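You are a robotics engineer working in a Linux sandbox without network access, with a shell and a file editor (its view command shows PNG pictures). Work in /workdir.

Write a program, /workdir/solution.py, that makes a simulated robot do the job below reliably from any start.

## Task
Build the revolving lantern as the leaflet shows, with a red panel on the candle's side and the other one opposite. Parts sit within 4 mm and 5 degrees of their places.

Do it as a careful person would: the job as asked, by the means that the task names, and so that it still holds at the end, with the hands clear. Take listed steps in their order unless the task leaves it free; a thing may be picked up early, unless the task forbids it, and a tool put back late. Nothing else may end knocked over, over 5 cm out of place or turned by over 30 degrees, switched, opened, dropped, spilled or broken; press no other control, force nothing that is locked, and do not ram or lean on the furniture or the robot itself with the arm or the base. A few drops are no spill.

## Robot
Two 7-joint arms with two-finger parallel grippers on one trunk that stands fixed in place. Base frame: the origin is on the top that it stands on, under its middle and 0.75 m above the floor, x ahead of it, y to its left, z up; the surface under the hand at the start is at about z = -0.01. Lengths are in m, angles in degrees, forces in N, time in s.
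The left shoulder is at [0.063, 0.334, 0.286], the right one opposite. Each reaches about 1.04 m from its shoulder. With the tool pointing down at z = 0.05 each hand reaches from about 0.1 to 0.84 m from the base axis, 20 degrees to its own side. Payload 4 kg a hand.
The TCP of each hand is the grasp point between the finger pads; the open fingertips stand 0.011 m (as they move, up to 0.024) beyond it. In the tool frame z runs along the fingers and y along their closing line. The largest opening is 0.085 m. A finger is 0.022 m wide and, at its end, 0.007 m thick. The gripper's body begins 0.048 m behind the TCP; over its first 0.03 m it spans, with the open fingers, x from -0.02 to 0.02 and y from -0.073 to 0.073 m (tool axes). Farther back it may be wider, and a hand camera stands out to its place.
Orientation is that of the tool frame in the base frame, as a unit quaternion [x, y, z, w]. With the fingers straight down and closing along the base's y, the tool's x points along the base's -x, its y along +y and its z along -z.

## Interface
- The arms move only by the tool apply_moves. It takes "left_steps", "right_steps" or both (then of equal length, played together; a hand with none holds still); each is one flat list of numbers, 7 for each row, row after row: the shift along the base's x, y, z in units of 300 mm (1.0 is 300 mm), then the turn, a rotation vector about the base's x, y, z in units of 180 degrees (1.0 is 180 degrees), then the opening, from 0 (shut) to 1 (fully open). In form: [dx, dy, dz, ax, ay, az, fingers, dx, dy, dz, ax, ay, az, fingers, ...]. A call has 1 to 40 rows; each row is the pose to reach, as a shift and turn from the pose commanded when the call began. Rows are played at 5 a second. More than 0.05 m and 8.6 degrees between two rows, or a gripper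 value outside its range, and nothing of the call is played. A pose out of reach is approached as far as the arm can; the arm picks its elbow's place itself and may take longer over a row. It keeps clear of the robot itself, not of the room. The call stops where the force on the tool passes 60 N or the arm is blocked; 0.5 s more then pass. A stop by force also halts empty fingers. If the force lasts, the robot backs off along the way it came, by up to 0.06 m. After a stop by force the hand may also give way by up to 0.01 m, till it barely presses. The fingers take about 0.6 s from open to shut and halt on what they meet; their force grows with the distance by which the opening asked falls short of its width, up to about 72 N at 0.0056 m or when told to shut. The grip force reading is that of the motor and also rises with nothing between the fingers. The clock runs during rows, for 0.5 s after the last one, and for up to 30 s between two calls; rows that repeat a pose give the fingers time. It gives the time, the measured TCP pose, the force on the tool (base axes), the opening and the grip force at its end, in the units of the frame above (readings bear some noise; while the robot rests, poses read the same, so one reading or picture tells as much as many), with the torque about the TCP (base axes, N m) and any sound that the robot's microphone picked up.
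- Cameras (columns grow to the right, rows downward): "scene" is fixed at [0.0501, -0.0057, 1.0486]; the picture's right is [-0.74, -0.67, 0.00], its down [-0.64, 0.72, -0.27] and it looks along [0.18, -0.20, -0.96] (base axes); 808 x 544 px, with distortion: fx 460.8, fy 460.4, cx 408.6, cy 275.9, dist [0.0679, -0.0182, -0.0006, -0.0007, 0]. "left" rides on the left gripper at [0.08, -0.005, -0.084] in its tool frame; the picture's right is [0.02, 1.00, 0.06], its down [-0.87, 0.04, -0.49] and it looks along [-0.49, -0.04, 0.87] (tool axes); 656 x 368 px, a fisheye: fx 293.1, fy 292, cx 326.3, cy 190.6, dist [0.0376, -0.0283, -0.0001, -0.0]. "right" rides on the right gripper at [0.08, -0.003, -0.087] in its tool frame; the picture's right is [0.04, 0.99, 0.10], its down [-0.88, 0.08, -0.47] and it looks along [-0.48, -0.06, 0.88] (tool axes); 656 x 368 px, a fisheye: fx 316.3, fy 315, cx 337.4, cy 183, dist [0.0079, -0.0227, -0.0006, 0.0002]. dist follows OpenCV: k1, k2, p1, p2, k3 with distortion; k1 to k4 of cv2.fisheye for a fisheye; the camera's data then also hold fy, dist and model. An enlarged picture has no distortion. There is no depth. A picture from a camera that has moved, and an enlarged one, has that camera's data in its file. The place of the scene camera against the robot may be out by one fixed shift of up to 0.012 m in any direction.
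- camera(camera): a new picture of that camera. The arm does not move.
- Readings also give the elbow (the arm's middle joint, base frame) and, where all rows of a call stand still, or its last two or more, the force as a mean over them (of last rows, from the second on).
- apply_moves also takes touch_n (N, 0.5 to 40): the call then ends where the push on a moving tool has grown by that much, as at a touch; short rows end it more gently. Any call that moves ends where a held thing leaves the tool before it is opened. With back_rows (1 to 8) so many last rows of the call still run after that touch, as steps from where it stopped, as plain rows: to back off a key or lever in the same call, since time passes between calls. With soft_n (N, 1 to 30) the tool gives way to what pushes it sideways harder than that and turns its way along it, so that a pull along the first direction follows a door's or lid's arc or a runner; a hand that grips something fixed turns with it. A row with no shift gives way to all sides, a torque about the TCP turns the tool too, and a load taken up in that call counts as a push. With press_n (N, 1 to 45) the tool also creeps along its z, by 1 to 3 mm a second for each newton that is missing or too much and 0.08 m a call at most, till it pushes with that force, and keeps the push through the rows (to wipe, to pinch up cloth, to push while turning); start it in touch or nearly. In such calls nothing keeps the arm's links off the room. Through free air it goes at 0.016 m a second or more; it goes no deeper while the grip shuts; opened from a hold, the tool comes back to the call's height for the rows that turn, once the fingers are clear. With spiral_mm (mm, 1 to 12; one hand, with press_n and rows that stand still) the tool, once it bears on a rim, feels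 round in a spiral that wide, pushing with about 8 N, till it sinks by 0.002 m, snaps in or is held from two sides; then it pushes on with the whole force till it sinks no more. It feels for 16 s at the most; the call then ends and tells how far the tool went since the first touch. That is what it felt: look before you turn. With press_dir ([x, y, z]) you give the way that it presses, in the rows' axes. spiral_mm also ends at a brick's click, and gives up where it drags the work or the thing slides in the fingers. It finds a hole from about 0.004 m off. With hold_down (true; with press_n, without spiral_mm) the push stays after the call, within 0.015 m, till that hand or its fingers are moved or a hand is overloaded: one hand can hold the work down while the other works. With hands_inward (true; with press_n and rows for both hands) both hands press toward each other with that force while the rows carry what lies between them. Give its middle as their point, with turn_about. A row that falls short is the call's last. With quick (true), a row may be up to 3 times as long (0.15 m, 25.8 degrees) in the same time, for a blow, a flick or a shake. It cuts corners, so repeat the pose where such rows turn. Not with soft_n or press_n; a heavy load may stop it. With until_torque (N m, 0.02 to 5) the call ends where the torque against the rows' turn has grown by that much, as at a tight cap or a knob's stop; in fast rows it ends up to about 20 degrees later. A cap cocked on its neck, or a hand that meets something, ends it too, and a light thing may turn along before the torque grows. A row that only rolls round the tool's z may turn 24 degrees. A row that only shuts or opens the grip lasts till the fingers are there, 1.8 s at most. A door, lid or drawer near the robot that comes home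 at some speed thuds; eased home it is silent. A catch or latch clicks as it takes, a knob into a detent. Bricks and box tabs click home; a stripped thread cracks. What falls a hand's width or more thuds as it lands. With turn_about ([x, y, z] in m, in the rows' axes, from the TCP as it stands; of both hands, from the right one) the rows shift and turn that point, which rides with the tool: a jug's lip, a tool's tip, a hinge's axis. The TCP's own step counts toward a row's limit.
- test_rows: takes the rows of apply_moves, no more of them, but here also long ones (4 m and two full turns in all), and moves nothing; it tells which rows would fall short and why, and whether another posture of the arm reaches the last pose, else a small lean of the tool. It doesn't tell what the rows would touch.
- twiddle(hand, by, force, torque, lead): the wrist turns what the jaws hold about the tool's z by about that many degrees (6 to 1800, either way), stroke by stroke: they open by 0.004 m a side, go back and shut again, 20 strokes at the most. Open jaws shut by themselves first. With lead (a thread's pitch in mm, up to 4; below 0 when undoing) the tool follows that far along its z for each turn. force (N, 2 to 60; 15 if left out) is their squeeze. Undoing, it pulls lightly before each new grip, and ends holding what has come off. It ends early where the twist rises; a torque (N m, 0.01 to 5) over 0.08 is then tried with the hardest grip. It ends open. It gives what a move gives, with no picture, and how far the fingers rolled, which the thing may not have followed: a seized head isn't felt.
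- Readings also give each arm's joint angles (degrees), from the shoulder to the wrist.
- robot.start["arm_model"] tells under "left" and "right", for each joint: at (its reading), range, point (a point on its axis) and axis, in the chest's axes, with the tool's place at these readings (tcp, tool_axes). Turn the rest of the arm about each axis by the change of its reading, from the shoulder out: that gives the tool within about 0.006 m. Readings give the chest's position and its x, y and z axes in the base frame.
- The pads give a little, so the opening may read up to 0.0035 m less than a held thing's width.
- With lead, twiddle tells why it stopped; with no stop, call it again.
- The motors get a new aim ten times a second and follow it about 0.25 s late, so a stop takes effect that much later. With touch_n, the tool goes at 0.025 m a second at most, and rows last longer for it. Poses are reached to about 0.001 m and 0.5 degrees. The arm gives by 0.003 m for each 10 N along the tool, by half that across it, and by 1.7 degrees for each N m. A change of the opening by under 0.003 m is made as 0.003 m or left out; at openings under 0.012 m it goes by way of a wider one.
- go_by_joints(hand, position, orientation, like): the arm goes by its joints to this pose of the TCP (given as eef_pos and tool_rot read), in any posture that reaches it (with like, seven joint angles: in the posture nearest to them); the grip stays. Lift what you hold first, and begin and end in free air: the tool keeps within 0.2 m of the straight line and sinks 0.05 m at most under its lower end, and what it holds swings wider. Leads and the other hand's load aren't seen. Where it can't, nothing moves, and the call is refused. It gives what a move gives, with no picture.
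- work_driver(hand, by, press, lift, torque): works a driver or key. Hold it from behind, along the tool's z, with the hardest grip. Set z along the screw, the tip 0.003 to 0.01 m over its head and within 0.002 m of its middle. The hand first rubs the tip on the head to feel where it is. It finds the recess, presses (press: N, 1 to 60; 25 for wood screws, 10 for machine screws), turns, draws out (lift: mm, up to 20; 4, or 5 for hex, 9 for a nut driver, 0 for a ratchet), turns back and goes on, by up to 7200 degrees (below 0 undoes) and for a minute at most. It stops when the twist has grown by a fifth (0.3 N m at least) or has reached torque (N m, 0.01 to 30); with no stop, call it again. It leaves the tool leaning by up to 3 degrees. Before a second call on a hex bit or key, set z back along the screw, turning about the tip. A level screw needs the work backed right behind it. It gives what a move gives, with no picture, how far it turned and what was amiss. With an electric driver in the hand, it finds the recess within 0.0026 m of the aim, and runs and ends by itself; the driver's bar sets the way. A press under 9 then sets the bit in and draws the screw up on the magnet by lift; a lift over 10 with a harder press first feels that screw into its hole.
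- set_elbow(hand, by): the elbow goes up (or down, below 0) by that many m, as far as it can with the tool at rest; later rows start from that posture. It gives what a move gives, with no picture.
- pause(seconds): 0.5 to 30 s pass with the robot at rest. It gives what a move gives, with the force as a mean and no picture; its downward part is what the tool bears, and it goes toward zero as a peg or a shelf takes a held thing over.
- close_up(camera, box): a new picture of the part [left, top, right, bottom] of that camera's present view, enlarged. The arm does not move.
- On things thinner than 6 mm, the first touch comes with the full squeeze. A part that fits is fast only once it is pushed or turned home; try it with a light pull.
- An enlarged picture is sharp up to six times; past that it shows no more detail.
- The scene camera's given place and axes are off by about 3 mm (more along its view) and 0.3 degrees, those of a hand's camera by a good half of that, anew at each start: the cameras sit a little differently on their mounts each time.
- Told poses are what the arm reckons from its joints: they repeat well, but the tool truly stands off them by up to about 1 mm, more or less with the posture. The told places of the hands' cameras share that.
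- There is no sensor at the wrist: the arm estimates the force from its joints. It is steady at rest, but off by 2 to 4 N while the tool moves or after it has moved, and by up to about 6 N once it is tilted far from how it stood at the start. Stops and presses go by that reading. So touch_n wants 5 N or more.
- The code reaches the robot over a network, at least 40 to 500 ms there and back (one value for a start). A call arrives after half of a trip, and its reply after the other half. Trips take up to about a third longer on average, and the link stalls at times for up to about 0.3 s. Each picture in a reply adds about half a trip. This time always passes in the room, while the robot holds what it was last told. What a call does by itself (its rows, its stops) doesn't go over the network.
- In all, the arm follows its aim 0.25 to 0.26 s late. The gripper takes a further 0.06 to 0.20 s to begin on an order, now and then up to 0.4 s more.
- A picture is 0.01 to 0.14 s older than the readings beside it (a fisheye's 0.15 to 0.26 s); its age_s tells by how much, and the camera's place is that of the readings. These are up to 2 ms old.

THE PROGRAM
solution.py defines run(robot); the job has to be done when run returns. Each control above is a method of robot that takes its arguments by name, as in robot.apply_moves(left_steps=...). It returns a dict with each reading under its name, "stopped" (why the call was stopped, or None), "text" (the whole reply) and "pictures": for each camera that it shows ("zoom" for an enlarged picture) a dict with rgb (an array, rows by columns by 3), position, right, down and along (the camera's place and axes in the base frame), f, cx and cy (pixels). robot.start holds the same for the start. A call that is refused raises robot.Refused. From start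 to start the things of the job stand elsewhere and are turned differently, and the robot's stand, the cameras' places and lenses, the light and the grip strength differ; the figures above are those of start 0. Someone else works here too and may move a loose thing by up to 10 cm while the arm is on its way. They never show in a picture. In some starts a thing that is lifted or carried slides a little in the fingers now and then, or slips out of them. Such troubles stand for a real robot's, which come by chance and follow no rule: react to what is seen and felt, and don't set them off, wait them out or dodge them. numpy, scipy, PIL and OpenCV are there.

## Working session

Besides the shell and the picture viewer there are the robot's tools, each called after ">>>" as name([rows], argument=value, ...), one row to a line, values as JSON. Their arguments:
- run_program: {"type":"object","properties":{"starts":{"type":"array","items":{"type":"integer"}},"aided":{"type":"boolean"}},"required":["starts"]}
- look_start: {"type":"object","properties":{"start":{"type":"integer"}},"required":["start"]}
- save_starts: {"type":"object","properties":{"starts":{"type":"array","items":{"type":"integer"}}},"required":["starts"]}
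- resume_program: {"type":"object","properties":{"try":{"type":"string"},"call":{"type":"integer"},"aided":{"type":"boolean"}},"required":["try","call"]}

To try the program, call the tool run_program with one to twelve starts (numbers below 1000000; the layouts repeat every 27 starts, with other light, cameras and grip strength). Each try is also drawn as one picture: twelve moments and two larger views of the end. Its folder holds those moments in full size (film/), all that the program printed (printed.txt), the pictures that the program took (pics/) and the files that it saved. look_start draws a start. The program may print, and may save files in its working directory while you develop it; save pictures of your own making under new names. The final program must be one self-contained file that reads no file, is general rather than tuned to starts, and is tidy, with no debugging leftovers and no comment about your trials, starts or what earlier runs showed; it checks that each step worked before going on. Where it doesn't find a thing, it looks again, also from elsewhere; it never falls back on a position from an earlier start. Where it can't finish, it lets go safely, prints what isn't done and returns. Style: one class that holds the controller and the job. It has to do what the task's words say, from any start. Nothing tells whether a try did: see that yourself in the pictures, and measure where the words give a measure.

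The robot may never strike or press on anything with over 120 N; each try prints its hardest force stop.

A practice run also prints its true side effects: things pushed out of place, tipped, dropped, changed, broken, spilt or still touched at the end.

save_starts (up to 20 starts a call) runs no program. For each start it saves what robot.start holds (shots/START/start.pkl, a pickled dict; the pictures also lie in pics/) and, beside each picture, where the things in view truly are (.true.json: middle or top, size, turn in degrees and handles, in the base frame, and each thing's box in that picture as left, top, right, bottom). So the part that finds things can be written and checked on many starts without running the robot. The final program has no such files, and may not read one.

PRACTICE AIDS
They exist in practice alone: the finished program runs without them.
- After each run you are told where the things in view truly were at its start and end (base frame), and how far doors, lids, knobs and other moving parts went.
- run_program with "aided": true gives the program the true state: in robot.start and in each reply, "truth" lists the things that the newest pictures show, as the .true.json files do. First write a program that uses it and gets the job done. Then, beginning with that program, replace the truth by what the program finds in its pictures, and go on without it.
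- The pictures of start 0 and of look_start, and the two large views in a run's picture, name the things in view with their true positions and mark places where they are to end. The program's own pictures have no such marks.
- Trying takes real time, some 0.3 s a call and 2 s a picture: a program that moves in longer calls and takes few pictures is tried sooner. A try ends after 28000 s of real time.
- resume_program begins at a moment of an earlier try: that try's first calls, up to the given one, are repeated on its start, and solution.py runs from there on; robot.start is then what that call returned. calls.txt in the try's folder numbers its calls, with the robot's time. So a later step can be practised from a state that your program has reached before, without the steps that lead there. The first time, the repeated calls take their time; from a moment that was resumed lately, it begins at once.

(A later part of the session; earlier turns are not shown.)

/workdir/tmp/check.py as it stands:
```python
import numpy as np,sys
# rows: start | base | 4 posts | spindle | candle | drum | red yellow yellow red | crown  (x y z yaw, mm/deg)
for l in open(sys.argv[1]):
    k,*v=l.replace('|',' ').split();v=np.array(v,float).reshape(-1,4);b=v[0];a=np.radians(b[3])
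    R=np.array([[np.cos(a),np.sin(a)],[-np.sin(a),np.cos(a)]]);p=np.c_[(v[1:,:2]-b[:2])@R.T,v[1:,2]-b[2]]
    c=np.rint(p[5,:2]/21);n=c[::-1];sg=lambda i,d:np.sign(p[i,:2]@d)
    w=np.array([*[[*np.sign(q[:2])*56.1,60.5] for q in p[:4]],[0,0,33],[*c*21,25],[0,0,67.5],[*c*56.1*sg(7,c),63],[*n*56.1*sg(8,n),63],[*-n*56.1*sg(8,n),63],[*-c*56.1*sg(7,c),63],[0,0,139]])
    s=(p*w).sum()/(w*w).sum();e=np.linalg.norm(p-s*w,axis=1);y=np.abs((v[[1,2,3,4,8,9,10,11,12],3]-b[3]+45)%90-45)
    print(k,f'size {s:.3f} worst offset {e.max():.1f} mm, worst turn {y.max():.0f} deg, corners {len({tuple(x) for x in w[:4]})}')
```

>>> run_program(starts=[3002,3006,3007,3009,3011,3014,3015,3017,3018,3020,3021,3023], aided=false)

```text
start 3002: the program ran to its end; ended at 1226 s after 534 calls; force stops 0; side effects: none; picture: runs/046_start3002/film.png
truly, at the start (base frame, m): lantern base middle [0.309, 0.129, 0.01], turned -127.0 degrees; lantern post middle [0.237, 0.5, 0.072], turned 74.0 degrees; lantern post middle [0.223, 0.451, 0.072], turned -108.0 degrees; lantern post middle [0.209, 0.402, 0.072], turned 76.0 degrees; lantern post middle [0.181, 0.304, 0.072], turned 74.0 degrees; spindle middle [0.195, 0.353, 0.044], turned 2.0 degrees; short candle middle [0.419, 0.55, 0.007], turned -70.0 degrees; fish drum middle [0.134, 0.146, 0.019], turned -123.0 degrees; red panel middle [0.234, -0.06, 0.05], turned -103.0 degrees; yellow panel middle [0.194, -0.051, 0.05], turned 77.0 degrees; yellow panel middle [0.154, -0.041, 0.05], turned -103.0 degrees; red panel middle [0.274, -0.069, 0.05], turned 77.0 degrees; lantern crown middle [0.327, -0.288, 0.011], turned 96.0 degrees; stack of craft paper middle [0.629, 0.553, -0.003], turned -50.0 degrees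; mosquito coil box middle [0.758, 0.471, 0.055], turned -134.0 degrees; leaflet middle [0.594, 0.198, 0.116], turned -95.0 degrees
truly, at the end (base frame, m): lantern base middle [0.309, 0.129, 0.01], turned -127.0 degrees; lantern post middle [0.321, 0.049, 0.072], turned -37.0 degrees; lantern post middle [0.229, 0.118, 0.072], turned 142.0 degrees; lantern post middle [0.39, 0.141, 0.072], turned 53.0 degrees; lantern post middle [0.298, 0.209, 0.072], turned -37.0 degrees; spindle middle [0.309, 0.129, 0.044], turned 58.0 degrees; short candle middle [0.292, 0.142, 0.036], turned 149.0 degrees; fish drum middle [0.31, 0.129, 0.08], turned -130.0 degrees; red panel middle [0.263, 0.163, 0.075], turned -127.0 degrees; yellow panel middle [0.276, 0.083, 0.075], turned 143.0 degrees; yellow panel middle [0.344, 0.174, 0.075], turned -37.0 degrees; red panel middle [0.355, 0.095, 0.075], turned 53.0 degrees; lantern crown middle [0.31, 0.13, 0.153], turned 53.0 degrees; post rack middle [0.21, 0.402, 0.005], turned -106.0 degrees
the crown is not where it was; trying again
The lantern is built.

start 3006: the program ran to its end; ended at 839 s after 475 calls; force stops 0; side effects: none; picture: runs/046_start3006/film.png
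truly, at the start (base frame, m): lantern base middle [0.192, 0.094, 0.014], turned -113.0 degrees; lantern post middle [0.247, 0.454, 0.078], turned 84.0 degrees; lantern post middle [0.241, 0.401, 0.078], turned -100.0 degrees; lantern post middle [0.235, 0.349, 0.078], turned -95.0 degrees; lantern post middle [0.229, 0.296, 0.078], turned -4.0 degrees; spindle middle [0.223, 0.244, 0.049], turned -11.0 degrees; short candle middle [0.385, 0.24, 0.011], turned 70.0 degrees; fish drum middle [0.357, 0.296, 0.022], turned 79.0 degrees; red panel middle [0.227, -0.11, 0.055], turned 81.0 degrees; yellow panel middle [0.269, -0.117, 0.055], turned 81.0 degrees; yellow panel middle [0.35, -0.13, 0.055], turned -99.0 degrees; red panel middle [0.31, -0.123, 0.055], turned -99.0 degrees; lantern crown middle [0.305, -0.42, 0.015], turned -27.0 degrees; leaflet middle [0.548, 0.13, 0.126], turned -95.0 degrees; panel rack middle [0.288, -0.12, 0.006], turned -99.0 degrees; post rack middle [0.235, 0.349, 0.009], turned -96.0 degrees
truly, at the end (base frame, m): lantern base middle [0.191, 0.093, 0.014], turned -113.0 degrees; lantern post middle [0.223, 0.016, 0.078], turned -23.0 degrees; lantern post middle [0.114, 0.062, 0.078], turned 157.0 degrees; lantern post middle [0.269, 0.125, 0.078], turned -113.0 degrees; lantern post middle [0.159, 0.171, 0.078], turned -23.0 degrees; spindle middle [0.191, 0.093, 0.049], turned 36.0 degrees; short candle middle [0.171, 0.102, 0.04], turned -42.0 degrees; fish drum middle [0.191, 0.094, 0.086], turned 41.0 degrees; red panel middle [0.136, 0.116, 0.08], turned 68.0 degrees; yellow panel middle [0.168, 0.038, 0.08], turned 158.0 degrees; yellow panel middle [0.214, 0.148, 0.08], turned -23.0 degrees; red panel middle [0.245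, 0.071, 0.08], turned -113.0 degrees; lantern crown middle [0.192, 0.094, 0.161], turned 67.0 degrees; post rack middle [0.234, 0.349, 0.009], turned -96.0 degrees; stack of craft paper middle [0.528, 0.524, 0.0], turned -68.0 degrees
the crown slipped out of the right hand; trying again
The lantern is built.

start 3007: the program ran to its end; ended at 843 s after 473 calls; force stops 0; side effects: none; picture: runs/046_start3007/film.png
truly, at the start (base frame, m): lantern base middle [0.261, -0.212, 0.02], turned -92.0 degrees; lantern post middle [0.111, -0.134, 0.083], turned -95.0 degrees; lantern post middle [0.13, 0.076, 0.083], turned 179.0 degrees; lantern post middle [0.121, -0.029, 0.083], turned 177.0 degrees; lantern post middle [0.116, -0.081, 0.083], turned 85.0 degrees; spindle middle [0.125, 0.023, 0.054], turned 128.0 degrees; short candle middle [0.429, 0.0, 0.016], turned 2.0 degrees; fish drum middle [0.347, 0.165, 0.028], turned -33.0 degrees; red panel middle [0.28, -0.425, 0.061], turned 73.0 degrees; yellow panel middle [0.323, -0.438, 0.061], turned 73.0 degrees; yellow panel middle [0.2, -0.401, 0.061], turned 73.0 degrees; red panel middle [0.242, -0.414, 0.061], turned 73.0 degrees; lantern crown middle [0.239, -0.669, 0.021], turned -151.0 degrees; mosquito coil box middle [0.705, 0.065, 0.057], turned -88.0 degrees; leaflet middle [0.548, -0.276, 0.124], turned -92.0 degrees; panel rack middle [0.261, -0.42, 0.012], turned -107.0 degrees
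truly, at the end (base frame, m): lantern base middle [0.261, -0.212, 0.02], turned -92.0 degrees; lantern post middle [0.322, -0.156, 0.083], turned 178.0 degrees; lantern post middle [0.2, -0.269, 0.083], turned 177.0 degrees; lantern post middle [0.204, -0.151, 0.083], turned 178.0 degrees; lantern post middle [0.317, -0.273, 0.083], turned -3.0 degrees; spindle middle [0.261, -0.212, 0.054], turned 36.0 degrees; short candle middle [0.239, -0.212, 0.046], turned -31.0 degrees; fish drum middle [0.261, -0.212, 0.091], turned -5.0 degrees; red panel middle [0.32, -0.214, 0.086], turned 88.0 degrees; yellow panel middle [0.263, -0.153, 0.086], turned 178.0 degrees; yellow panel middle [0.258, -0.271, 0.086], turned 178.0 degrees; red panel middle [0.202, -0.211, 0.086], turned -92.0 degrees; lantern crown middle [0.262, -0.211, 0.166], turned -2.0 degrees; panel rack middle [0.262, -0.42, 0.012], turned -107.0 degrees; stack of craft paper middle [0.495, -0.683, 0.006], turned -136.0 degrees
The lantern is built.

start 3009: the program ran to its end; ended at 1002 s after 486 calls; force stops 0; side effects: none; picture: runs/046_start3009/film.png
truly, at the start (base frame, m): lantern base middle [0.183, -0.061, 0.01], turned -87.0 degrees; lantern post middle [0.262, 0.344, 0.066], turned 84.0 degrees; lantern post middle [0.253, 0.252, 0.066], turned 177.0 degrees; lantern post middle [0.244, 0.159, 0.066], turned -96.0 degrees; lantern post middle [0.249, 0.205, 0.066], turned 84.0 degrees; spindle middle [0.258, 0.298, 0.04], turned 139.0 degrees; short candle middle [0.015, 0.234, 0.007], turned -13.0 degrees; fish drum middle [0.365, 0.167, 0.017], turned 171.0 degrees; red panel middle [0.204, -0.235, 0.046], turned -109.0 degrees; yellow panel middle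 [0.168, -0.223, 0.046], turned -109.0 degrees; yellow panel middle [0.274, -0.259, 0.046], turned 71.0 degrees; red panel middle [0.239, -0.247, 0.046], turned 71.0 degrees; lantern crown middle [0.284, -0.533, 0.01], turned -104.0 degrees; leaflet middle [0.575, -0.114, 0.123], turned -78.0 degrees; panel rack middle [0.221, -0.241, 0.003], turned -109.0 degrees; stack of craft paper middle [0.542, -0.531, -0.002], turned -136.0 degrees
truly, at the end (base frame, m): lantern base middle [0.183, -0.062, 0.01], turned -88.0 degrees; lantern post middle [0.133, -0.116, 0.066], turned -88.0 degrees; lantern post middle [0.238, -0.112, 0.066], turned 93.0 degrees; lantern post middle [0.233, -0.007, 0.066], turned -88.0 degrees; lantern post middle [0.129, -0.012, 0.066], turned 2.0 degrees; spindle middle [0.183, -0.062, 0.04], turned -117.0 degrees; short candle middle [0.163, -0.062, 0.033], turned 35.0 degrees; fish drum middle [0.183, -0.062, 0.073], turned 112.0 degrees; red panel middle [0.131, -0.063, 0.068], turned -88.0 degrees; yellow panel middle [0.185, -0.115, 0.068], turned 2.0 degrees; yellow panel middle [0.181, -0.01, 0.068], turned -178.0 degrees; red panel middle [0.235, -0.06, 0.068], turned 92.0 degrees; lantern crown middle [0.183, -0.062, 0.139], turned 2.0 degrees
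The lantern is built.

start 3011: the program ran to its end; ended at 1023 s after 490 calls; force stops 0; side effects: none; picture: runs/046_start3011/film.png
truly, at the start (base frame, m): lantern base middle [0.284, -0.262, 0.013], turned -86.0 degrees; lantern post middle [0.124, -0.086, 0.07], turned -16.0 degrees; lantern post middle [0.095, -0.224, 0.07], turned 78.0 degrees; lantern post middle [0.114, -0.132, 0.07], turned -101.0 degrees; lantern post middle [0.105, -0.178, 0.07], turned -8.0 degrees; spindle middle [0.134, -0.041, 0.044], turned -26.0 degrees; short candle middle [0.322, -0.066, 0.01], turned 176.0 degrees; fish drum middle [0.38, -0.117, 0.02], turned -49.0 degrees; red panel middle [0.42, -0.415, 0.049], turned 101.0 degrees; yellow panel middle [0.346, -0.43, 0.049], turned -79.0 degrees; yellow panel middle [0.308, -0.437, 0.049], turned -79.0 degrees; red panel middle [0.383, -0.422, 0.049], turned 101.0 degrees; lantern crown middle [0.267, -0.676, 0.014], turned -11.0 degrees; mosquito coil box middle [0.723, 0.007, 0.061], turned 102.0 degrees; stack of craft paper middle [0.496, 0.179, 0.001], turned 133.0 degrees; panel rack middle [0.364, -0.426, 0.006], turned -79.0 degrees
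truly, at the end (base frame, m): lantern base middle [0.286, -0.262, 0.013], turned -85.0 degrees; lantern post middle [0.238, -0.319, 0.07], turned -85.0 degrees; lantern post middle [0.334, -0.206, 0.07], turned 95.0 degrees; lantern post middle [0.23, -0.215, 0.07], turned -175.0 degrees; lantern post middle [0.343, -0.31, 0.07], turned 5.0 degrees; spindle middle [0.286, -0.263, 0.044], turned -84.0 degrees; short candle middle [0.267, -0.264, 0.036], turned -104.0 degrees; fish drum middle [0.286, -0.262, 0.077], turned -165.0 degrees; red panel middle [0.234, -0.267, 0.072], turned -85.0 degrees; yellow panel middle [0.291, -0.315, 0.072], turned 5.0 degrees; yellow panel middle [0.282, -0.21, 0.072], turned 5.0 degrees; red panel middle [0.338, -0.258, 0.072], turned 95.0 degrees; lantern crown middle [0.286, -0.263, 0.143], turned 5.0 degrees; panel rack middle [0.364, -0.426, 0.006], turned -79.0 degrees; stack of craft paper middle [0.512, -0.745, 0.001], turned -52.0 degrees
The lantern is built.

start 3014: the program ran to its end; ended at 802 s after 460 calls; force stops 0; side effects: none; picture: runs/046_start3014/film.png
truly, at the start (base frame, m): lantern base middle [0.282, -0.098, 0.014], turned -87.0 degrees; lantern post middle [0.217, 0.23, 0.076], turned 93.0 degrees; lantern post middle [0.22, 0.179, 0.076], turned -1.0 degrees; lantern post middle [0.223, 0.129, 0.076], turned -180.0 degrees; lantern post middle [0.229, 0.027, 0.076], turned -87.0 degrees; spindle middle [0.226, 0.078, 0.048], turned 30.0 degrees; short candle middle [0.144, 0.057, 0.011], turned 149.0 degrees; fish drum middle [0.379, 0.214, 0.022], turned 70.0 degrees; red panel middle [0.224, -0.284, 0.054], turned -88.0 degrees; yellow panel middle [0.349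, -0.281, 0.054], turned -88.0 degrees; yellow panel middle [0.268, -0.283, 0.054], turned 92.0 degrees; red panel middle [0.306, -0.282, 0.054], turned 92.0 degrees; lantern crown middle [0.239, -0.488, 0.015], turned -151.0 degrees; leaflet middle [0.55, -0.029, 0.119], turned -101.0 degrees; panel rack middle [0.287, -0.282, 0.007], turned -88.0 degrees; stack of craft paper middle [0.608, -0.556, 0.0], turned -20.0 degrees
truly, at the end (base frame, m): lantern base middle [0.283, -0.098, 0.014], turned -87.0 degrees; lantern post middle [0.229, -0.158, 0.076], turned -87.0 degrees; lantern post middle [0.223, -0.044, 0.076], turned 3.0 degrees; lantern post middle [0.343, -0.152, 0.076], turned -177.0 degrees; lantern post middle [0.337, -0.038, 0.076], turned -86.0 degrees; spindle middle [0.283, -0.097, 0.048], turned -61.0 degrees; short candle middle [0.261, -0.099, 0.039], turned 46.0 degrees; fish drum middle [0.283, -0.098, 0.083], turned 44.0 degrees; red panel middle [0.226, -0.1, 0.078], turned -87.0 degrees; yellow panel middle [0.28, -0.041, 0.078], turned 3.0 degrees; yellow panel middle [0.287, -0.154, 0.078], turned 3.0 degrees; red panel middle [0.34, -0.095, 0.078], turned 93.0 degrees; lantern crown middle [0.283, -0.097, 0.156], turned -87.0 degrees
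The lantern is built.

start 3015: the program ran to its end; ended at 895 s after 446 calls; force stops 0; side effects: none; picture: runs/046_start3015/film.png
truly, at the start (base frame, m): lantern base middle [0.327, -0.051, 0.008], turned -85.0 degrees; lantern post middle [0.281, 0.29, 0.065], turned 88.0 degrees; lantern post middle [0.278, 0.243, 0.065], turned 180.0 degrees; lantern post middle [0.275, 0.197, 0.065], turned -94.0 degrees; lantern post middle [0.272, 0.15, 0.065], turned -97.0 degrees; spindle middle [0.269, 0.103, 0.039], turned -136.0 degrees; short candle middle [0.088, 0.027, 0.005], turned 42.0 degrees; fish drum middle [0.426, 0.181, 0.016], turned 177.0 degrees; red panel middle [0.271, -0.225, 0.045], turned -95.0 degrees; yellow panel middle [0.345, -0.231, 0.045], turned 85.0 degrees; yellow panel middle [0.307, -0.228, 0.045], turned -95.0 degrees; red panel middle [0.234, -0.221, 0.045], turned 85.0 degrees; lantern crown middle [0.231, -0.446, 0.009], turned -81.0 degrees; stack of craft paper middle [0.556, -0.526, -0.003], turned 102.0 degrees; leaflet middle [0.582, -0.192, 0.113], turned -102.0 degrees; panel rack middle [0.289, -0.226, 0.002], turned -95.0 degrees
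truly, at the end (base frame, m): lantern base middle [0.327, -0.051, 0.008], turned -85.0 degrees; lantern post middle [0.28, -0.108, 0.065], turned -85.0 degrees; lantern post middle [0.27, -0.003, 0.065], turned 95.0 degrees; lantern post middle [0.384, -0.098, 0.065], turned 95.0 degrees; lantern post middle [0.374, 0.006, 0.065], turned -84.0 degrees; spindle middle [0.327, -0.051, 0.039], turned 162.0 degrees; short candle middle [0.308, -0.052, 0.031], turned 107.0 degrees; fish drum middle [0.327, -0.051, 0.072], turned 137.0 degrees; red panel middle [0.379, -0.046, 0.067], turned -85.0 degrees; yellow panel middle [0.322, 0.001, 0.067], turned -175.0 degrees; yellow panel middle [0.332, -0.103, 0.067], turned -175.0 degrees; red panel middle [0.276, -0.056, 0.067], turned 95.0 degrees; lantern crown middle [0.328, -0.05, 0.138], turned -85.0 degrees
the red panel 1 slipped out of the right hand; trying again
The lantern is built.

start 3017: the program ran to its end; ended at 884 s after 475 calls; force stops 0; side effects: none; picture: runs/046_start3017/film.png
truly, at the start (base frame, m): lantern base middle [0.291, -0.206, 0.014], turned -87.0 degrees; lantern post middle [0.157, 0.124, 0.077], turned 102.0 degrees; lantern post middle [0.203, -0.078, 0.077], turned 103.0 degrees; lantern post middle [0.18, 0.023, 0.077], turned 15.0 degrees; lantern post middle [0.191, -0.027, 0.077], turned 103.0 degrees; spindle middle [0.169, 0.074, 0.049], turned 37.0 degrees; short candle middle [0.241, 0.194, 0.011], turned -24.0 degrees; fish drum middle [0.158, -0.172, 0.023], turned -160.0 degrees; red panel middle [0.257, -0.433, 0.055], turned -69.0 degrees; yellow panel middle [0.218, -0.448, 0.055], turned -69.0 degrees; yellow panel middle [0.293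, -0.418, 0.055], turned 111.0 degrees; red panel middle [0.334, -0.402, 0.055], turned 111.0 degrees; lantern crown middle [0.404, -0.665, 0.015], turned -162.0 degrees; leaflet middle [0.606, -0.236, 0.122], turned -64.0 degrees; panel rack middle [0.275, -0.425, 0.007], turned -69.0 degrees; stack of craft paper middle [0.683, -0.61, 0.001], turned -59.0 degrees
truly, at the end (base frame, m): lantern base middle [0.293, -0.206, 0.014], turned -87.0 degrees; lantern post middle [0.238, -0.267, 0.077], turned -87.0 degrees; lantern post middle [0.348, -0.145, 0.077], turned 93.0 degrees; lantern post middle [0.232, -0.151, 0.077], turned 3.0 degrees; lantern post middle [0.354, -0.261, 0.077], turned 3.0 degrees; spindle middle [0.293, -0.206, 0.049], turned -63.0 degrees; short candle middle [0.271, -0.207, 0.04], turned 54.0 degrees; fish drum middle [0.294, -0.206, 0.085], turned -158.0 degrees; red panel middle [0.351, -0.203, 0.08], turned -88.0 degrees; yellow panel middle [0.291, -0.147, 0.08], turned 3.0 degrees; yellow panel middle [0.296, -0.264, 0.08], turned -178.0 degrees; red panel middle [0.236, -0.208, 0.08], turned 93.0 degrees; lantern crown middle [0.294, -0.205, 0.158], turned 3.0 degrees; panel rack middle [0.275, -0.425, 0.007], turned -69.0 degrees; burner dome middle [0.194, 0.86, 0.025], turned -83.0 degrees
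The lantern is built.

start 3018: the program ran to its end; ended at 970 s after 517 calls; force stops 0; side effects: none; picture: runs/046_start3018/film.png
truly, at the start (base frame, m): lantern base middle [0.14, 0.187, 0.013], turned 95.0 degrees; lantern post middle [0.232, 0.353, 0.072], turned 102.0 degrees; lantern post middle [0.195, 0.495, 0.072], turned 101.0 degrees; lantern post middle [0.22, 0.4, 0.072], turned -76.0 degrees; lantern post middle [0.245, 0.305, 0.072], turned 15.0 degrees; spindle middle [0.207, 0.447, 0.045], turned 149.0 degrees; short candle middle [0.343, 0.366, 0.01], turned -89.0 degrees; fish drum middle [0.35, 0.202, 0.021], turned 103.0 degrees; red panel middle [0.195, -0.024, 0.051], turned -106.0 degrees; yellow panel middle [0.157, -0.013, 0.051], turned 74.0 degrees; yellow panel middle [0.119, -0.003, 0.051], turned -106.0 degrees; red panel middle [0.232, -0.034, 0.051], turned 74.0 degrees; lantern crown middle [0.356, -0.259, 0.014], turned -1.0 degrees; leaflet middle [0.571, 0.111, 0.136], turned -91.0 degrees; stack of craft paper middle [0.443, 0.703, 0.0], turned -54.0 degrees; panel rack middle [0.176, -0.018, 0.006], turned -106.0 degrees
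truly, at the end (base frame, m): lantern base middle [0.141, 0.188, 0.013], turned 96.0 degrees; lantern post middle [0.081, 0.237, 0.072], turned -84.0 degrees; lantern post middle [0.092, 0.127, 0.072], turned 6.0 degrees; lantern post middle [0.201, 0.138, 0.072], turned -174.0 degrees; lantern post middle [0.19, 0.248, 0.072], turned 6.0 degrees; spindle middle [0.141, 0.188, 0.045], turned 140.0 degrees; short candle middle [0.162, 0.19, 0.038], turned -68.0 degrees; fish drum middle [0.141, 0.188, 0.08], turned -11.0 degrees; red panel middle [0.195, 0.193, 0.075], turned -84.0 degrees; yellow panel middle [0.135, 0.242, 0.075], turned 6.0 degrees; yellow panel middle [0.146, 0.132, 0.075], turned -174.0 degrees; red panel middle [0.087, 0.182, 0.075], turned 96.0 degrees; lantern crown middle [0.14, 0.187, 0.149], turned 96.0 degrees; stack of craft paper middle [0.443, 0.703, 0.0], turned -54.0 degrees; post rack middle [0.219, 0.399, 0.008], turned -76.0 degrees
the crown slipped out of the right hand; trying again
The lantern is built.

start 3020: the program ran to its end; ended at 909 s after 485 calls; force stops 0; side effects: none; picture: runs/046_start3020/film.png
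truly, at the start (base frame, m): lantern base middle [0.231, 0.284, 0.012], turned -144.0 degrees; lantern post middle [0.195, 0.471, 0.068], turned 86.0 degrees; lantern post middle [0.202, 0.564, 0.068], turned 174.0 degrees; lantern post middle [0.206, 0.61, 0.068], turned -1.0 degrees; lantern post middle [0.191, 0.425, 0.068], turned 176.0 degrees; spindle middle [0.199, 0.517, 0.043], turned 117.0 degrees; short candle middle [0.115, 0.559, 0.009], turned -117.0 degrees; fish drum middle [0.3, 0.499, 0.02], turned 43.0 degrees; red panel middle [0.148, 0.021, 0.049], turned -73.0 degrees; yellow panel middle [0.184, 0.031, 0.049], turned -73.0 degrees; yellow panel middle [0.219, 0.042, 0.049], turned -73.0 degrees; red panel middle [0.257, 0.054, 0.049], turned -73.0 degrees; lantern crown middle [0.266, -0.179, 0.013], turned -54.0 degrees; leaflet middle [0.503, 0.202, 0.118], turned -66.0 degrees; panel rack middle [0.202, 0.037, 0.006], turned -73.0 degrees; mosquito coil box middle [0.647, 0.624, 0.058], turned -89.0 degrees
truly, at the end (base frame, m): 
The lantern is built.

start 3021: the program ran to its end; ended at 1167 s after 529 calls; force stops 0; side effects: none; picture: runs/046_start3021/film.png
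truly, at the start (base frame, m): lantern base middle [0.229, -0.089, 0.009], turned -80.0 degrees; lantern post middle [0.172, 0.278, 0.069], turned -178.0 degrees; lantern post middle [0.191, 0.081, 0.069], turned 5.0 degrees; lantern post middle [0.182, 0.18, 0.069], turned 100.0 degrees; lantern post middle [0.186, 0.13, 0.069], turned 95.0 degrees; spindle middle [0.177, 0.229, 0.042], turned -10.0 degrees; short candle middle [0.061, 0.122, 0.006], turned -99.0 degrees; fish drum middle [0.31, 0.279, 0.017], turned 79.0 degrees; red panel middle [0.224, -0.298, 0.048], turned -72.0 degrees; yellow panel middle [0.299, -0.273, 0.048], turned -72.0 degrees; yellow panel middle [0.259, -0.286, 0.048], turned 108.0 degrees; red panel middle [0.186, -0.31, 0.048], turned 108.0 degrees; lantern crown middle [0.204, -0.497, 0.01], turned -168.0 degrees; leaflet middle [0.559, -0.105, 0.113], turned -84.0 degrees; stack of craft paper middle [0.598, -0.593, -0.004], turned -71.0 degrees; panel rack middle [0.242, -0.292, 0.002], turned -72.0 degrees
truly, at the end (base frame, m): lantern base middle [0.229, -0.088, 0.009], turned -80.0 degrees; lantern post middle [0.184, -0.153, 0.069], turned -80.0 degrees; lantern post middle [0.274, -0.024, 0.069], turned 10.0 degrees; lantern post middle [0.164, -0.043, 0.069], turned -170.0 degrees; lantern post middle [0.293, -0.133, 0.069], turned 100.0 degrees; spindle middle [0.229, -0.088, 0.042], turned 66.0 degrees; short candle middle [0.208, -0.092, 0.034], turned -59.0 degrees; fish drum middle [0.229, -0.089, 0.076], turned 44.0 degrees; red panel middle [0.284, -0.078, 0.072], turned -80.0 degrees; yellow panel middle [0.219, -0.034, 0.072], turned 10.0 degrees; yellow panel middle [0.238, -0.143, 0.072], turned -170.0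 degrees; red panel middle [0.175, -0.098, 0.072], turned -80.0 degrees; lantern crown middle [0.23, -0.088, 0.147], turned -170.0 degrees
the post rack can't be slid to where both hands get at it; trying again
the post rack can't be slid to where both hands get at it; trying again
The lantern is built.

start 3023: the program ran to its end; ended at 976 s after 490 calls; force stops 0; side effects: none; picture: runs/046_start3023/film.png
truly, at the start (base frame, m): lantern base middle [0.191, 0.062, 0.018], turned -99.0 degrees; lantern post middle [0.195, 0.31, 0.078], turned 92.0 degrees; lantern post middle [0.197, 0.26, 0.078], turned 2.0 degrees; lantern post middle [0.193, 0.36, 0.078], turned 92.0 degrees; lantern post middle [0.191, 0.41, 0.078], turned 92.0 degrees; spindle middle [0.189, 0.46, 0.051], turned 163.0 degrees; short candle middle [0.367, 0.15, 0.014], turned -126.0 degrees; fish drum middle [0.339, 0.332, 0.026], turned -126.0 degrees; red panel middle [0.118, -0.119, 0.057], turned 65.0 degrees; yellow panel middle [0.154, -0.136, 0.057], turned 65.0 degrees; yellow panel middle [0.19, -0.152, 0.057], turned 65.0 degrees; red panel middle [0.227, -0.17, 0.057], turned 65.0 degrees; lantern crown middle [0.265, -0.382, 0.019], turned -161.0 degrees; leaflet middle [0.552, 0.103, 0.13], turned -87.0 degrees; mosquito coil box middle [0.687, 0.393, 0.061], turned -118.0 degrees; post rack middle [0.193, 0.36, 0.012], turned -88.0 degrees
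truly, at the end (base frame, m): lantern base middle [0.193, 0.061, 0.018], turned -99.0 degrees; lantern post middle [0.147, 0.126, 0.078], turned 81.0 degrees; lantern post middle [0.258, 0.108, 0.078], turned -9.0 degrees; lantern post middle [0.24, -0.003, 0.078], turned 170.0 degrees; lantern post middle [0.129, 0.015, 0.078], turned -10.0 degrees; spindle middle [0.193, 0.062, 0.051], turned 61.0 degrees; short candle middle [0.172, 0.065, 0.043], turned 179.0 degrees; fish drum middle [0.194, 0.062, 0.086], turned 179.0 degrees; red panel middle [0.138, 0.07, 0.081], turned 81.0 degrees; yellow panel middle [0.203, 0.117, 0.081], turned -9.0 degrees; yellow panel middle [0.185, 0.006, 0.081], turned -9.0 degrees; red panel middle [0.249, 0.053, 0.081], turned 80.0 degrees; lantern crown middle [0.194, 0.062, 0.157], turned -99.0 degrees; stack of craft paper middle [0.531, 0.557, 0.005], turned -128.0 degrees; post rack middle [0.192, 0.359, 0.012], turned -88.0 degrees
the drum is not where it was; trying again
The lantern is built.
```

```bash
cd /workdir; cat > tmp/e4.txt <<'E'
3002 309 129 10 -127|321 49 72 -37|229 118 72 142|390 141 72 53|298 209 72 -37|309 129 44 0|292 142 36 0|310 129 80 0|263 163 75 -127|276 83 75 143|344 174 75 -37|355 95 75 53|310 130 153 53
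3006 191 93 14 -113|223 16 78 -23|114 62 78 157|269 125 78 -113|159 171 78 -23|191 93 49 0|171 102 40 0|191 94 86 0|136 116 80 68|168 38 80 158|214 148 80 -23|245 71 80 -113|192 94 161 67
3007 261 -212 20 -92|322 -156 83 178|200 -269 83 177|204 -151 83 178|317 -273 83 -3|261 -212 54 0|239 -212 46 0|261 -212 91 0|320 -214 86 88|263 -153 86 178|258 -271 86 178|202 -211 86 -92|262 -211 166 -2
3009 183 -62 10 -88|133 -116 66 -88|238 -112 66 93|233 -7 66 -88|129 -12 66 2|183 -62 40 0|163 -62 33 0|183 -62 73 0|131 -63 68 -88|185 -115 68 2|181 -10 68 -178|235 -60 68 92|183 -62 139 2
3011 286 -262 13 -85|238 -319 70 -85|334 -206 70 95|230 -215 70 -175|343 -310 70 5|286 -263 44 0|267 -264 36 0|286 -262 77 0|234 -267 72 -85|291 -315 72 5|282 -210 72 5|338 -258 72 95|286 -263 143 5
3014 283 -98 14 -87|229 -158 76 -87|223 -44 76 3|343 -152 76 -177|337 -38 76 -86|283 -97 48 0|261 -99 39 0|283 -98 83 0|226 -100 78 -87|280 -41 78 3|287 -154 78 3|340 -95 78 93|283 -97 156 -87
3015 327 -51 8 -85|280 -108 65 -85|270 -3 65 95|384 -98 65 95|374 6 65 -84|327 -51 39 0|308 -52 31 0|327 -51 72 0|379 -46 67 -85|322 1 67 -175|332 -103 67 -175|276 -56 67 95|328 -50 138 -85
3017 293 -206 14 -87|238 -267 77 -87|348 -145 77 93|232 -151 77 3|354 -261 77 3|293 -206 49 0|271 -207 40 0|294 -206 85 0|351 -203 80 -88|291 -147 80 3|296 -264 80 -178|236 -208 80 93|294 -205 158 3
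3018 141 188 13 96|81 237 72 -84|92 127 72 6|201 138 72 -174|190 248 72 6|141 188 45 0|162 190 38 0|141 188 80 0|195 193 75 -84|135 242 75 6|146 132 75 -174|87 182 75 96|140 187 149 96
3021 229 -88 9 -80|184 -153 69 -80|274 -24 69 10|164 -43 69 -170|293 -133 69 100|229 -88 42 0|208 -92 34 0|229 -89 76 0|284 -78 72 -80|219 -34 72 10|238 -143 72 -170|175 -98 72 -80|230 -88 147 -170
3023 193 61 18 -99|147 126 78 81|258 108 78 -9|240 -3 78 170|129 15 78 -10|193 62 51 0|172 65 43 0|194 62 86 0|138 70 81 81|203 117 81 -9|185 6 81 -9|249 53 81 80|194 62 157 -99
E
python3 tmp/check.py tmp/e4.txt; ls runs/046_start3020 runs/046_start3020/film; ls runs/046_start3020/pics/*zoom*.png | sed -n '13,17p;$p'; cat runs/046_start3021/printed.txt
```

```text
3002 size 1.026 worst offset 1.7 mm, worst turn 1 deg, corners 4
3006 size 1.056 worst offset 1.4 mm, worst turn 1 deg, corners 4
3007 size 1.048 worst offset 1.5 mm, worst turn 1 deg, corners 4
3009 size 0.928 worst offset 1.2 mm, worst turn 1 deg, corners 4
3011 size 0.936 worst offset 1.2 mm, worst turn 0 deg, corners 4
3014 size 1.019 worst offset 1.5 mm, worst turn 1 deg, corners 4
3015 size 0.935 worst offset 1.4 mm, worst turn 1 deg, corners 4
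3017 size 1.040 worst offset 1.7 mm, worst turn 1 deg, corners 4
3018 size 0.980 worst offset 1.5 mm, worst turn 0 deg, corners 4
3021 size 0.993 worst offset 1.0 mm, worst turn 0 deg, corners 4
3023 size 1.000 worst offset 1.5 mm, worst turn 1 deg, corners 4
runs/046_start3020:
calls.txt
film
film.png
pics
printed.txt
solution.py

runs/046_start3020/film:
00_0s.png
01_38s.png
02_84s.png
03_117s.png
04_170s.png
05_215s.png
06_302s.png
07_377s.png
08_530s.png
09_659s.png
10_860s.png
11_909s.png
runs/046_start3020/pics/075_zoom.png
runs/046_start3020/pics/079_zoom.png
runs/046_start3020/pics/086_zoom.png
runs/046_start3020/pics/092_zoom.png
runs/046_start3020/pics/097_zoom.png
runs/046_start3020/pics/533_zoom.png
the post rack can't be slid to where both hands get at it; trying again
the post rack can't be slid to where both hands get at it; trying again
The lantern is built.
```

View /workdir/runs/046_start3020/film.png

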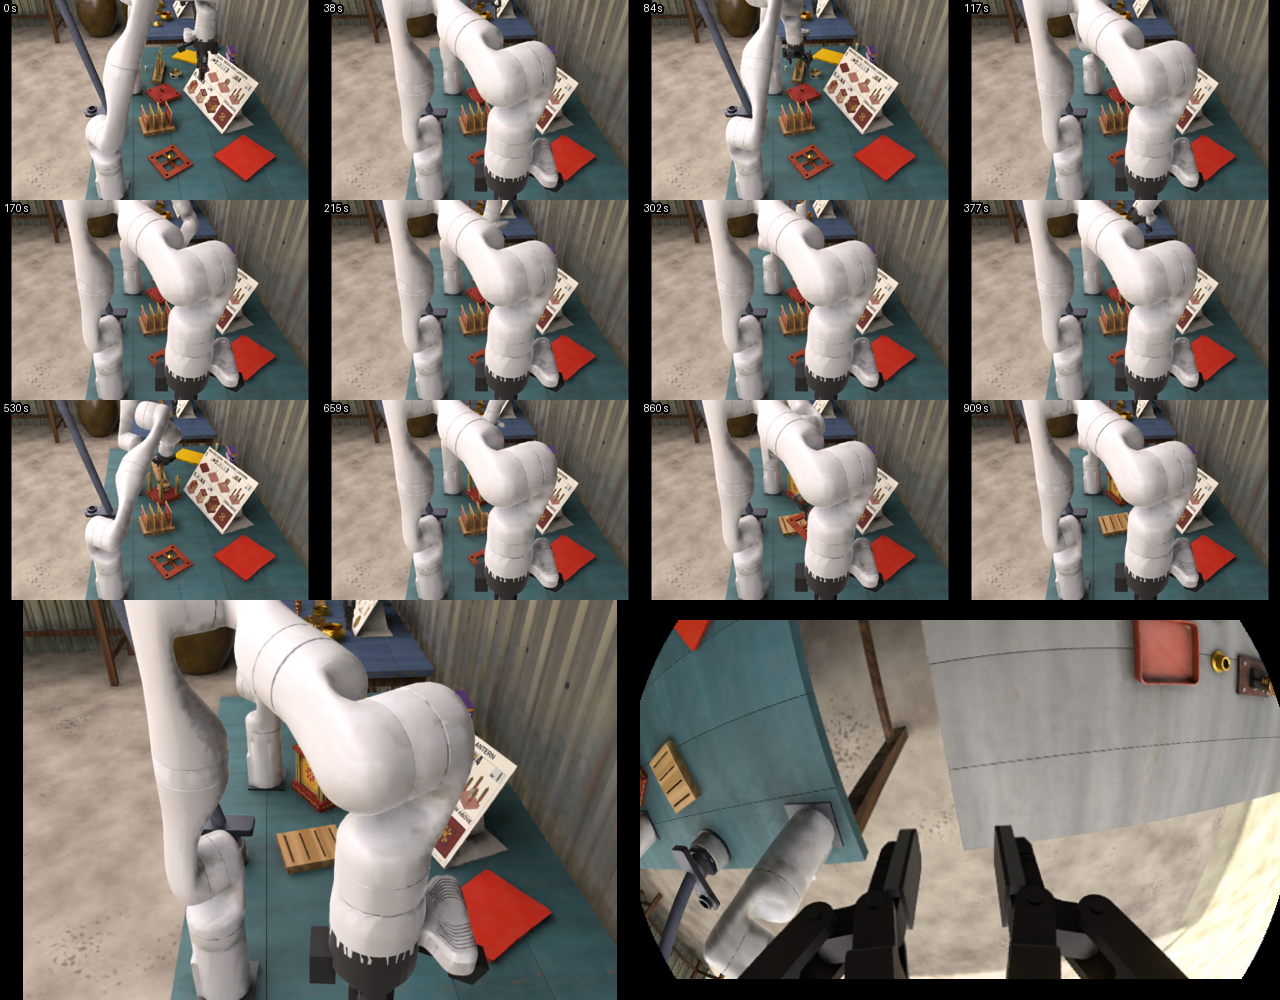

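View /workdir/runs/046_start3021/film.png

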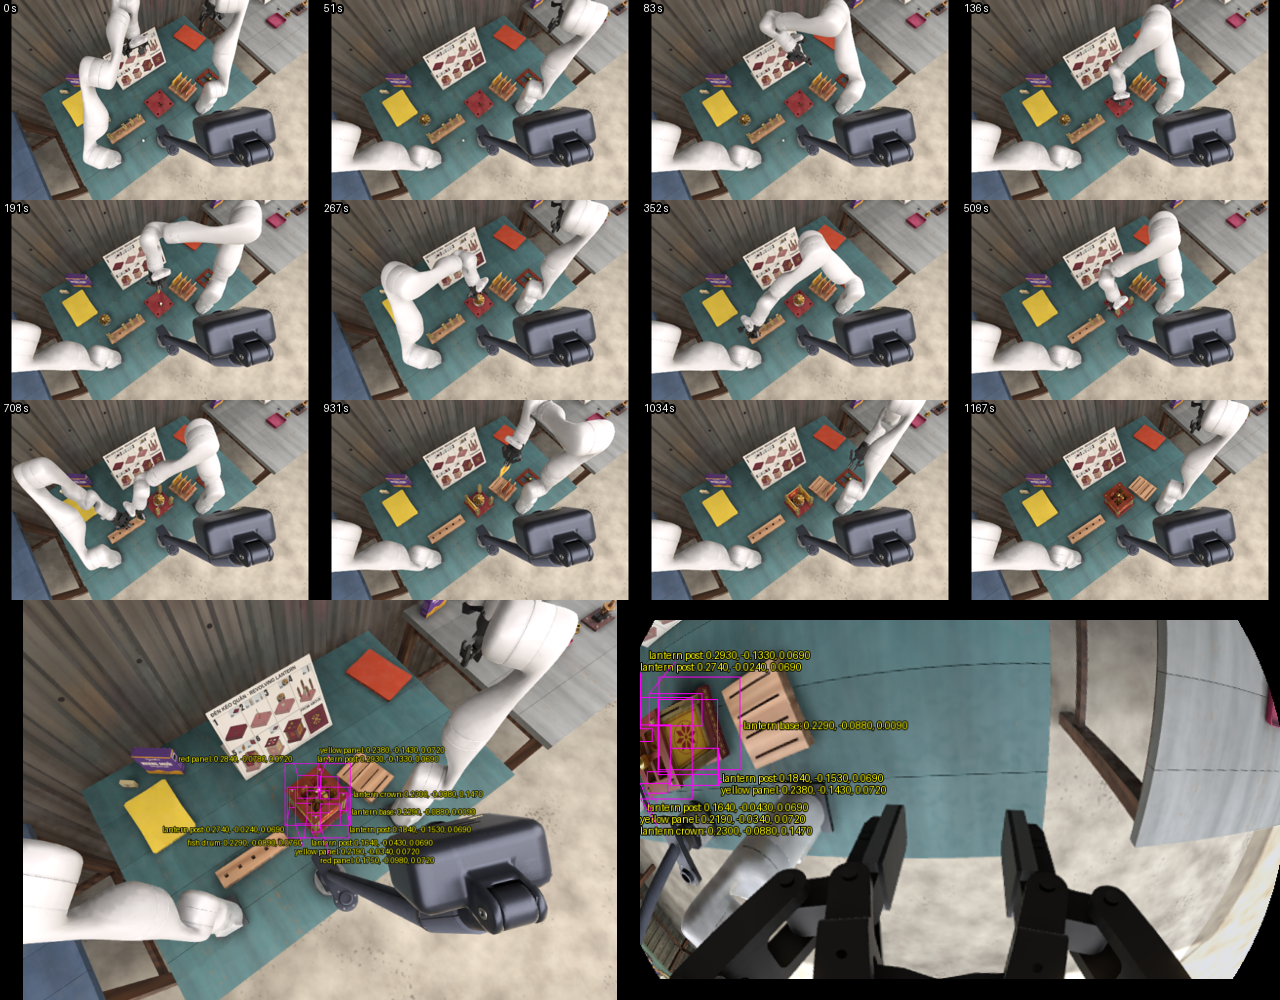

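```bash
cd /workdir; python3 - <<'E'
import glob
from PIL import Image, ImageDraw
f=sorted(glob.glob('runs/046_start3020/pics/*zoom*.png'))
sel=[f[14],f[-21],f[-16],f[-11],f[-6],f[-1]]
W=Image.new('RGB',(1800,1100))
for i,p in enumerate(sel):
    im=Image.open(p).convert('RGB'); s=min(600/im.width,550/im.height); im=im.resize((int(im.width*s),int(im.height*s)))
    ImageDraw.Draw(im).text((4,4),p.split('/')[-1]); W.paste(im,(600*(i%3),550*(i//3)))
W.save('tmp/v3020.png')
E
cmp solution.py runs/046_start3020/solution.py && echo "solution.py is the tested file"; grep -nE 'truth|open\(|imwrite|pickle' solution.py; for s in 3006 3015 3018; do echo == $s; grep -niE 'thud|left the|leaves|slip|fell' runs/046_start$s/calls.txt | cut -c1-220 | head -5; done
```

```text
solution.py is the tested file
== 3006
== 3015
== 3018
```

View /workdir/tmp/v3020.png

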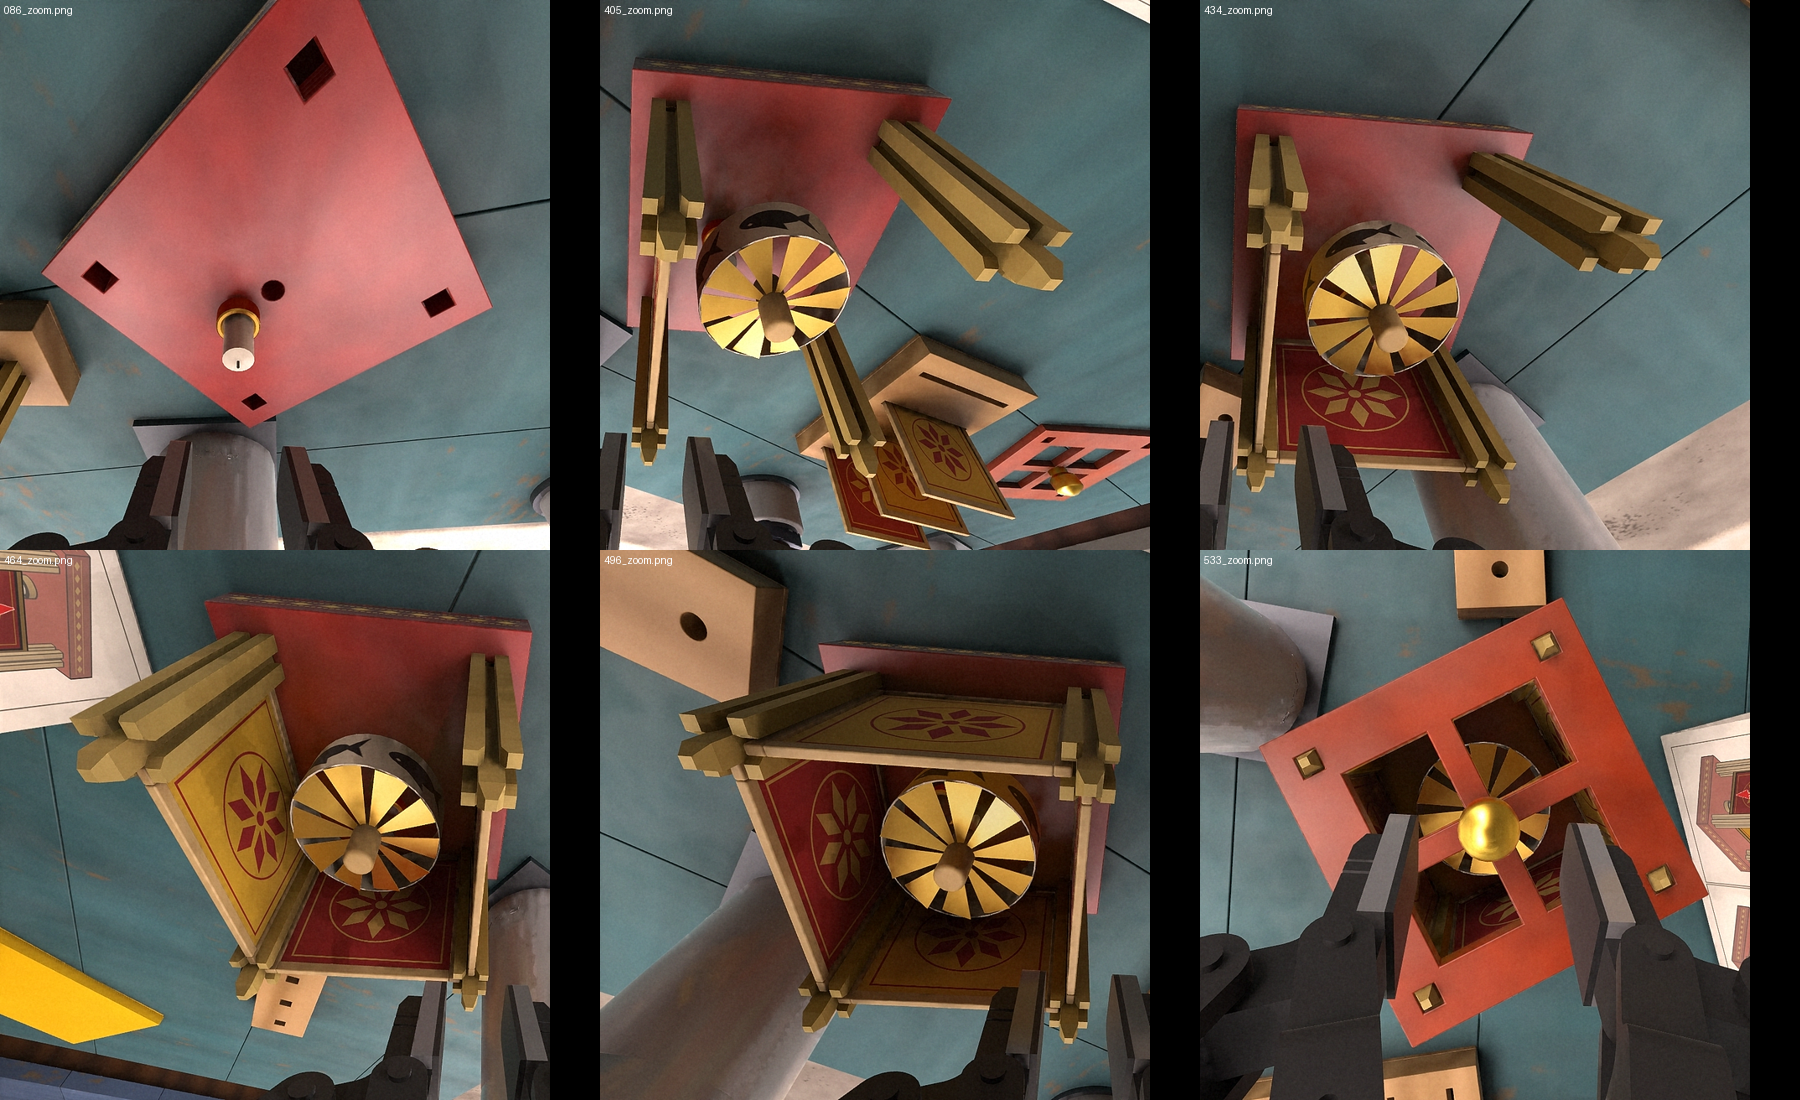

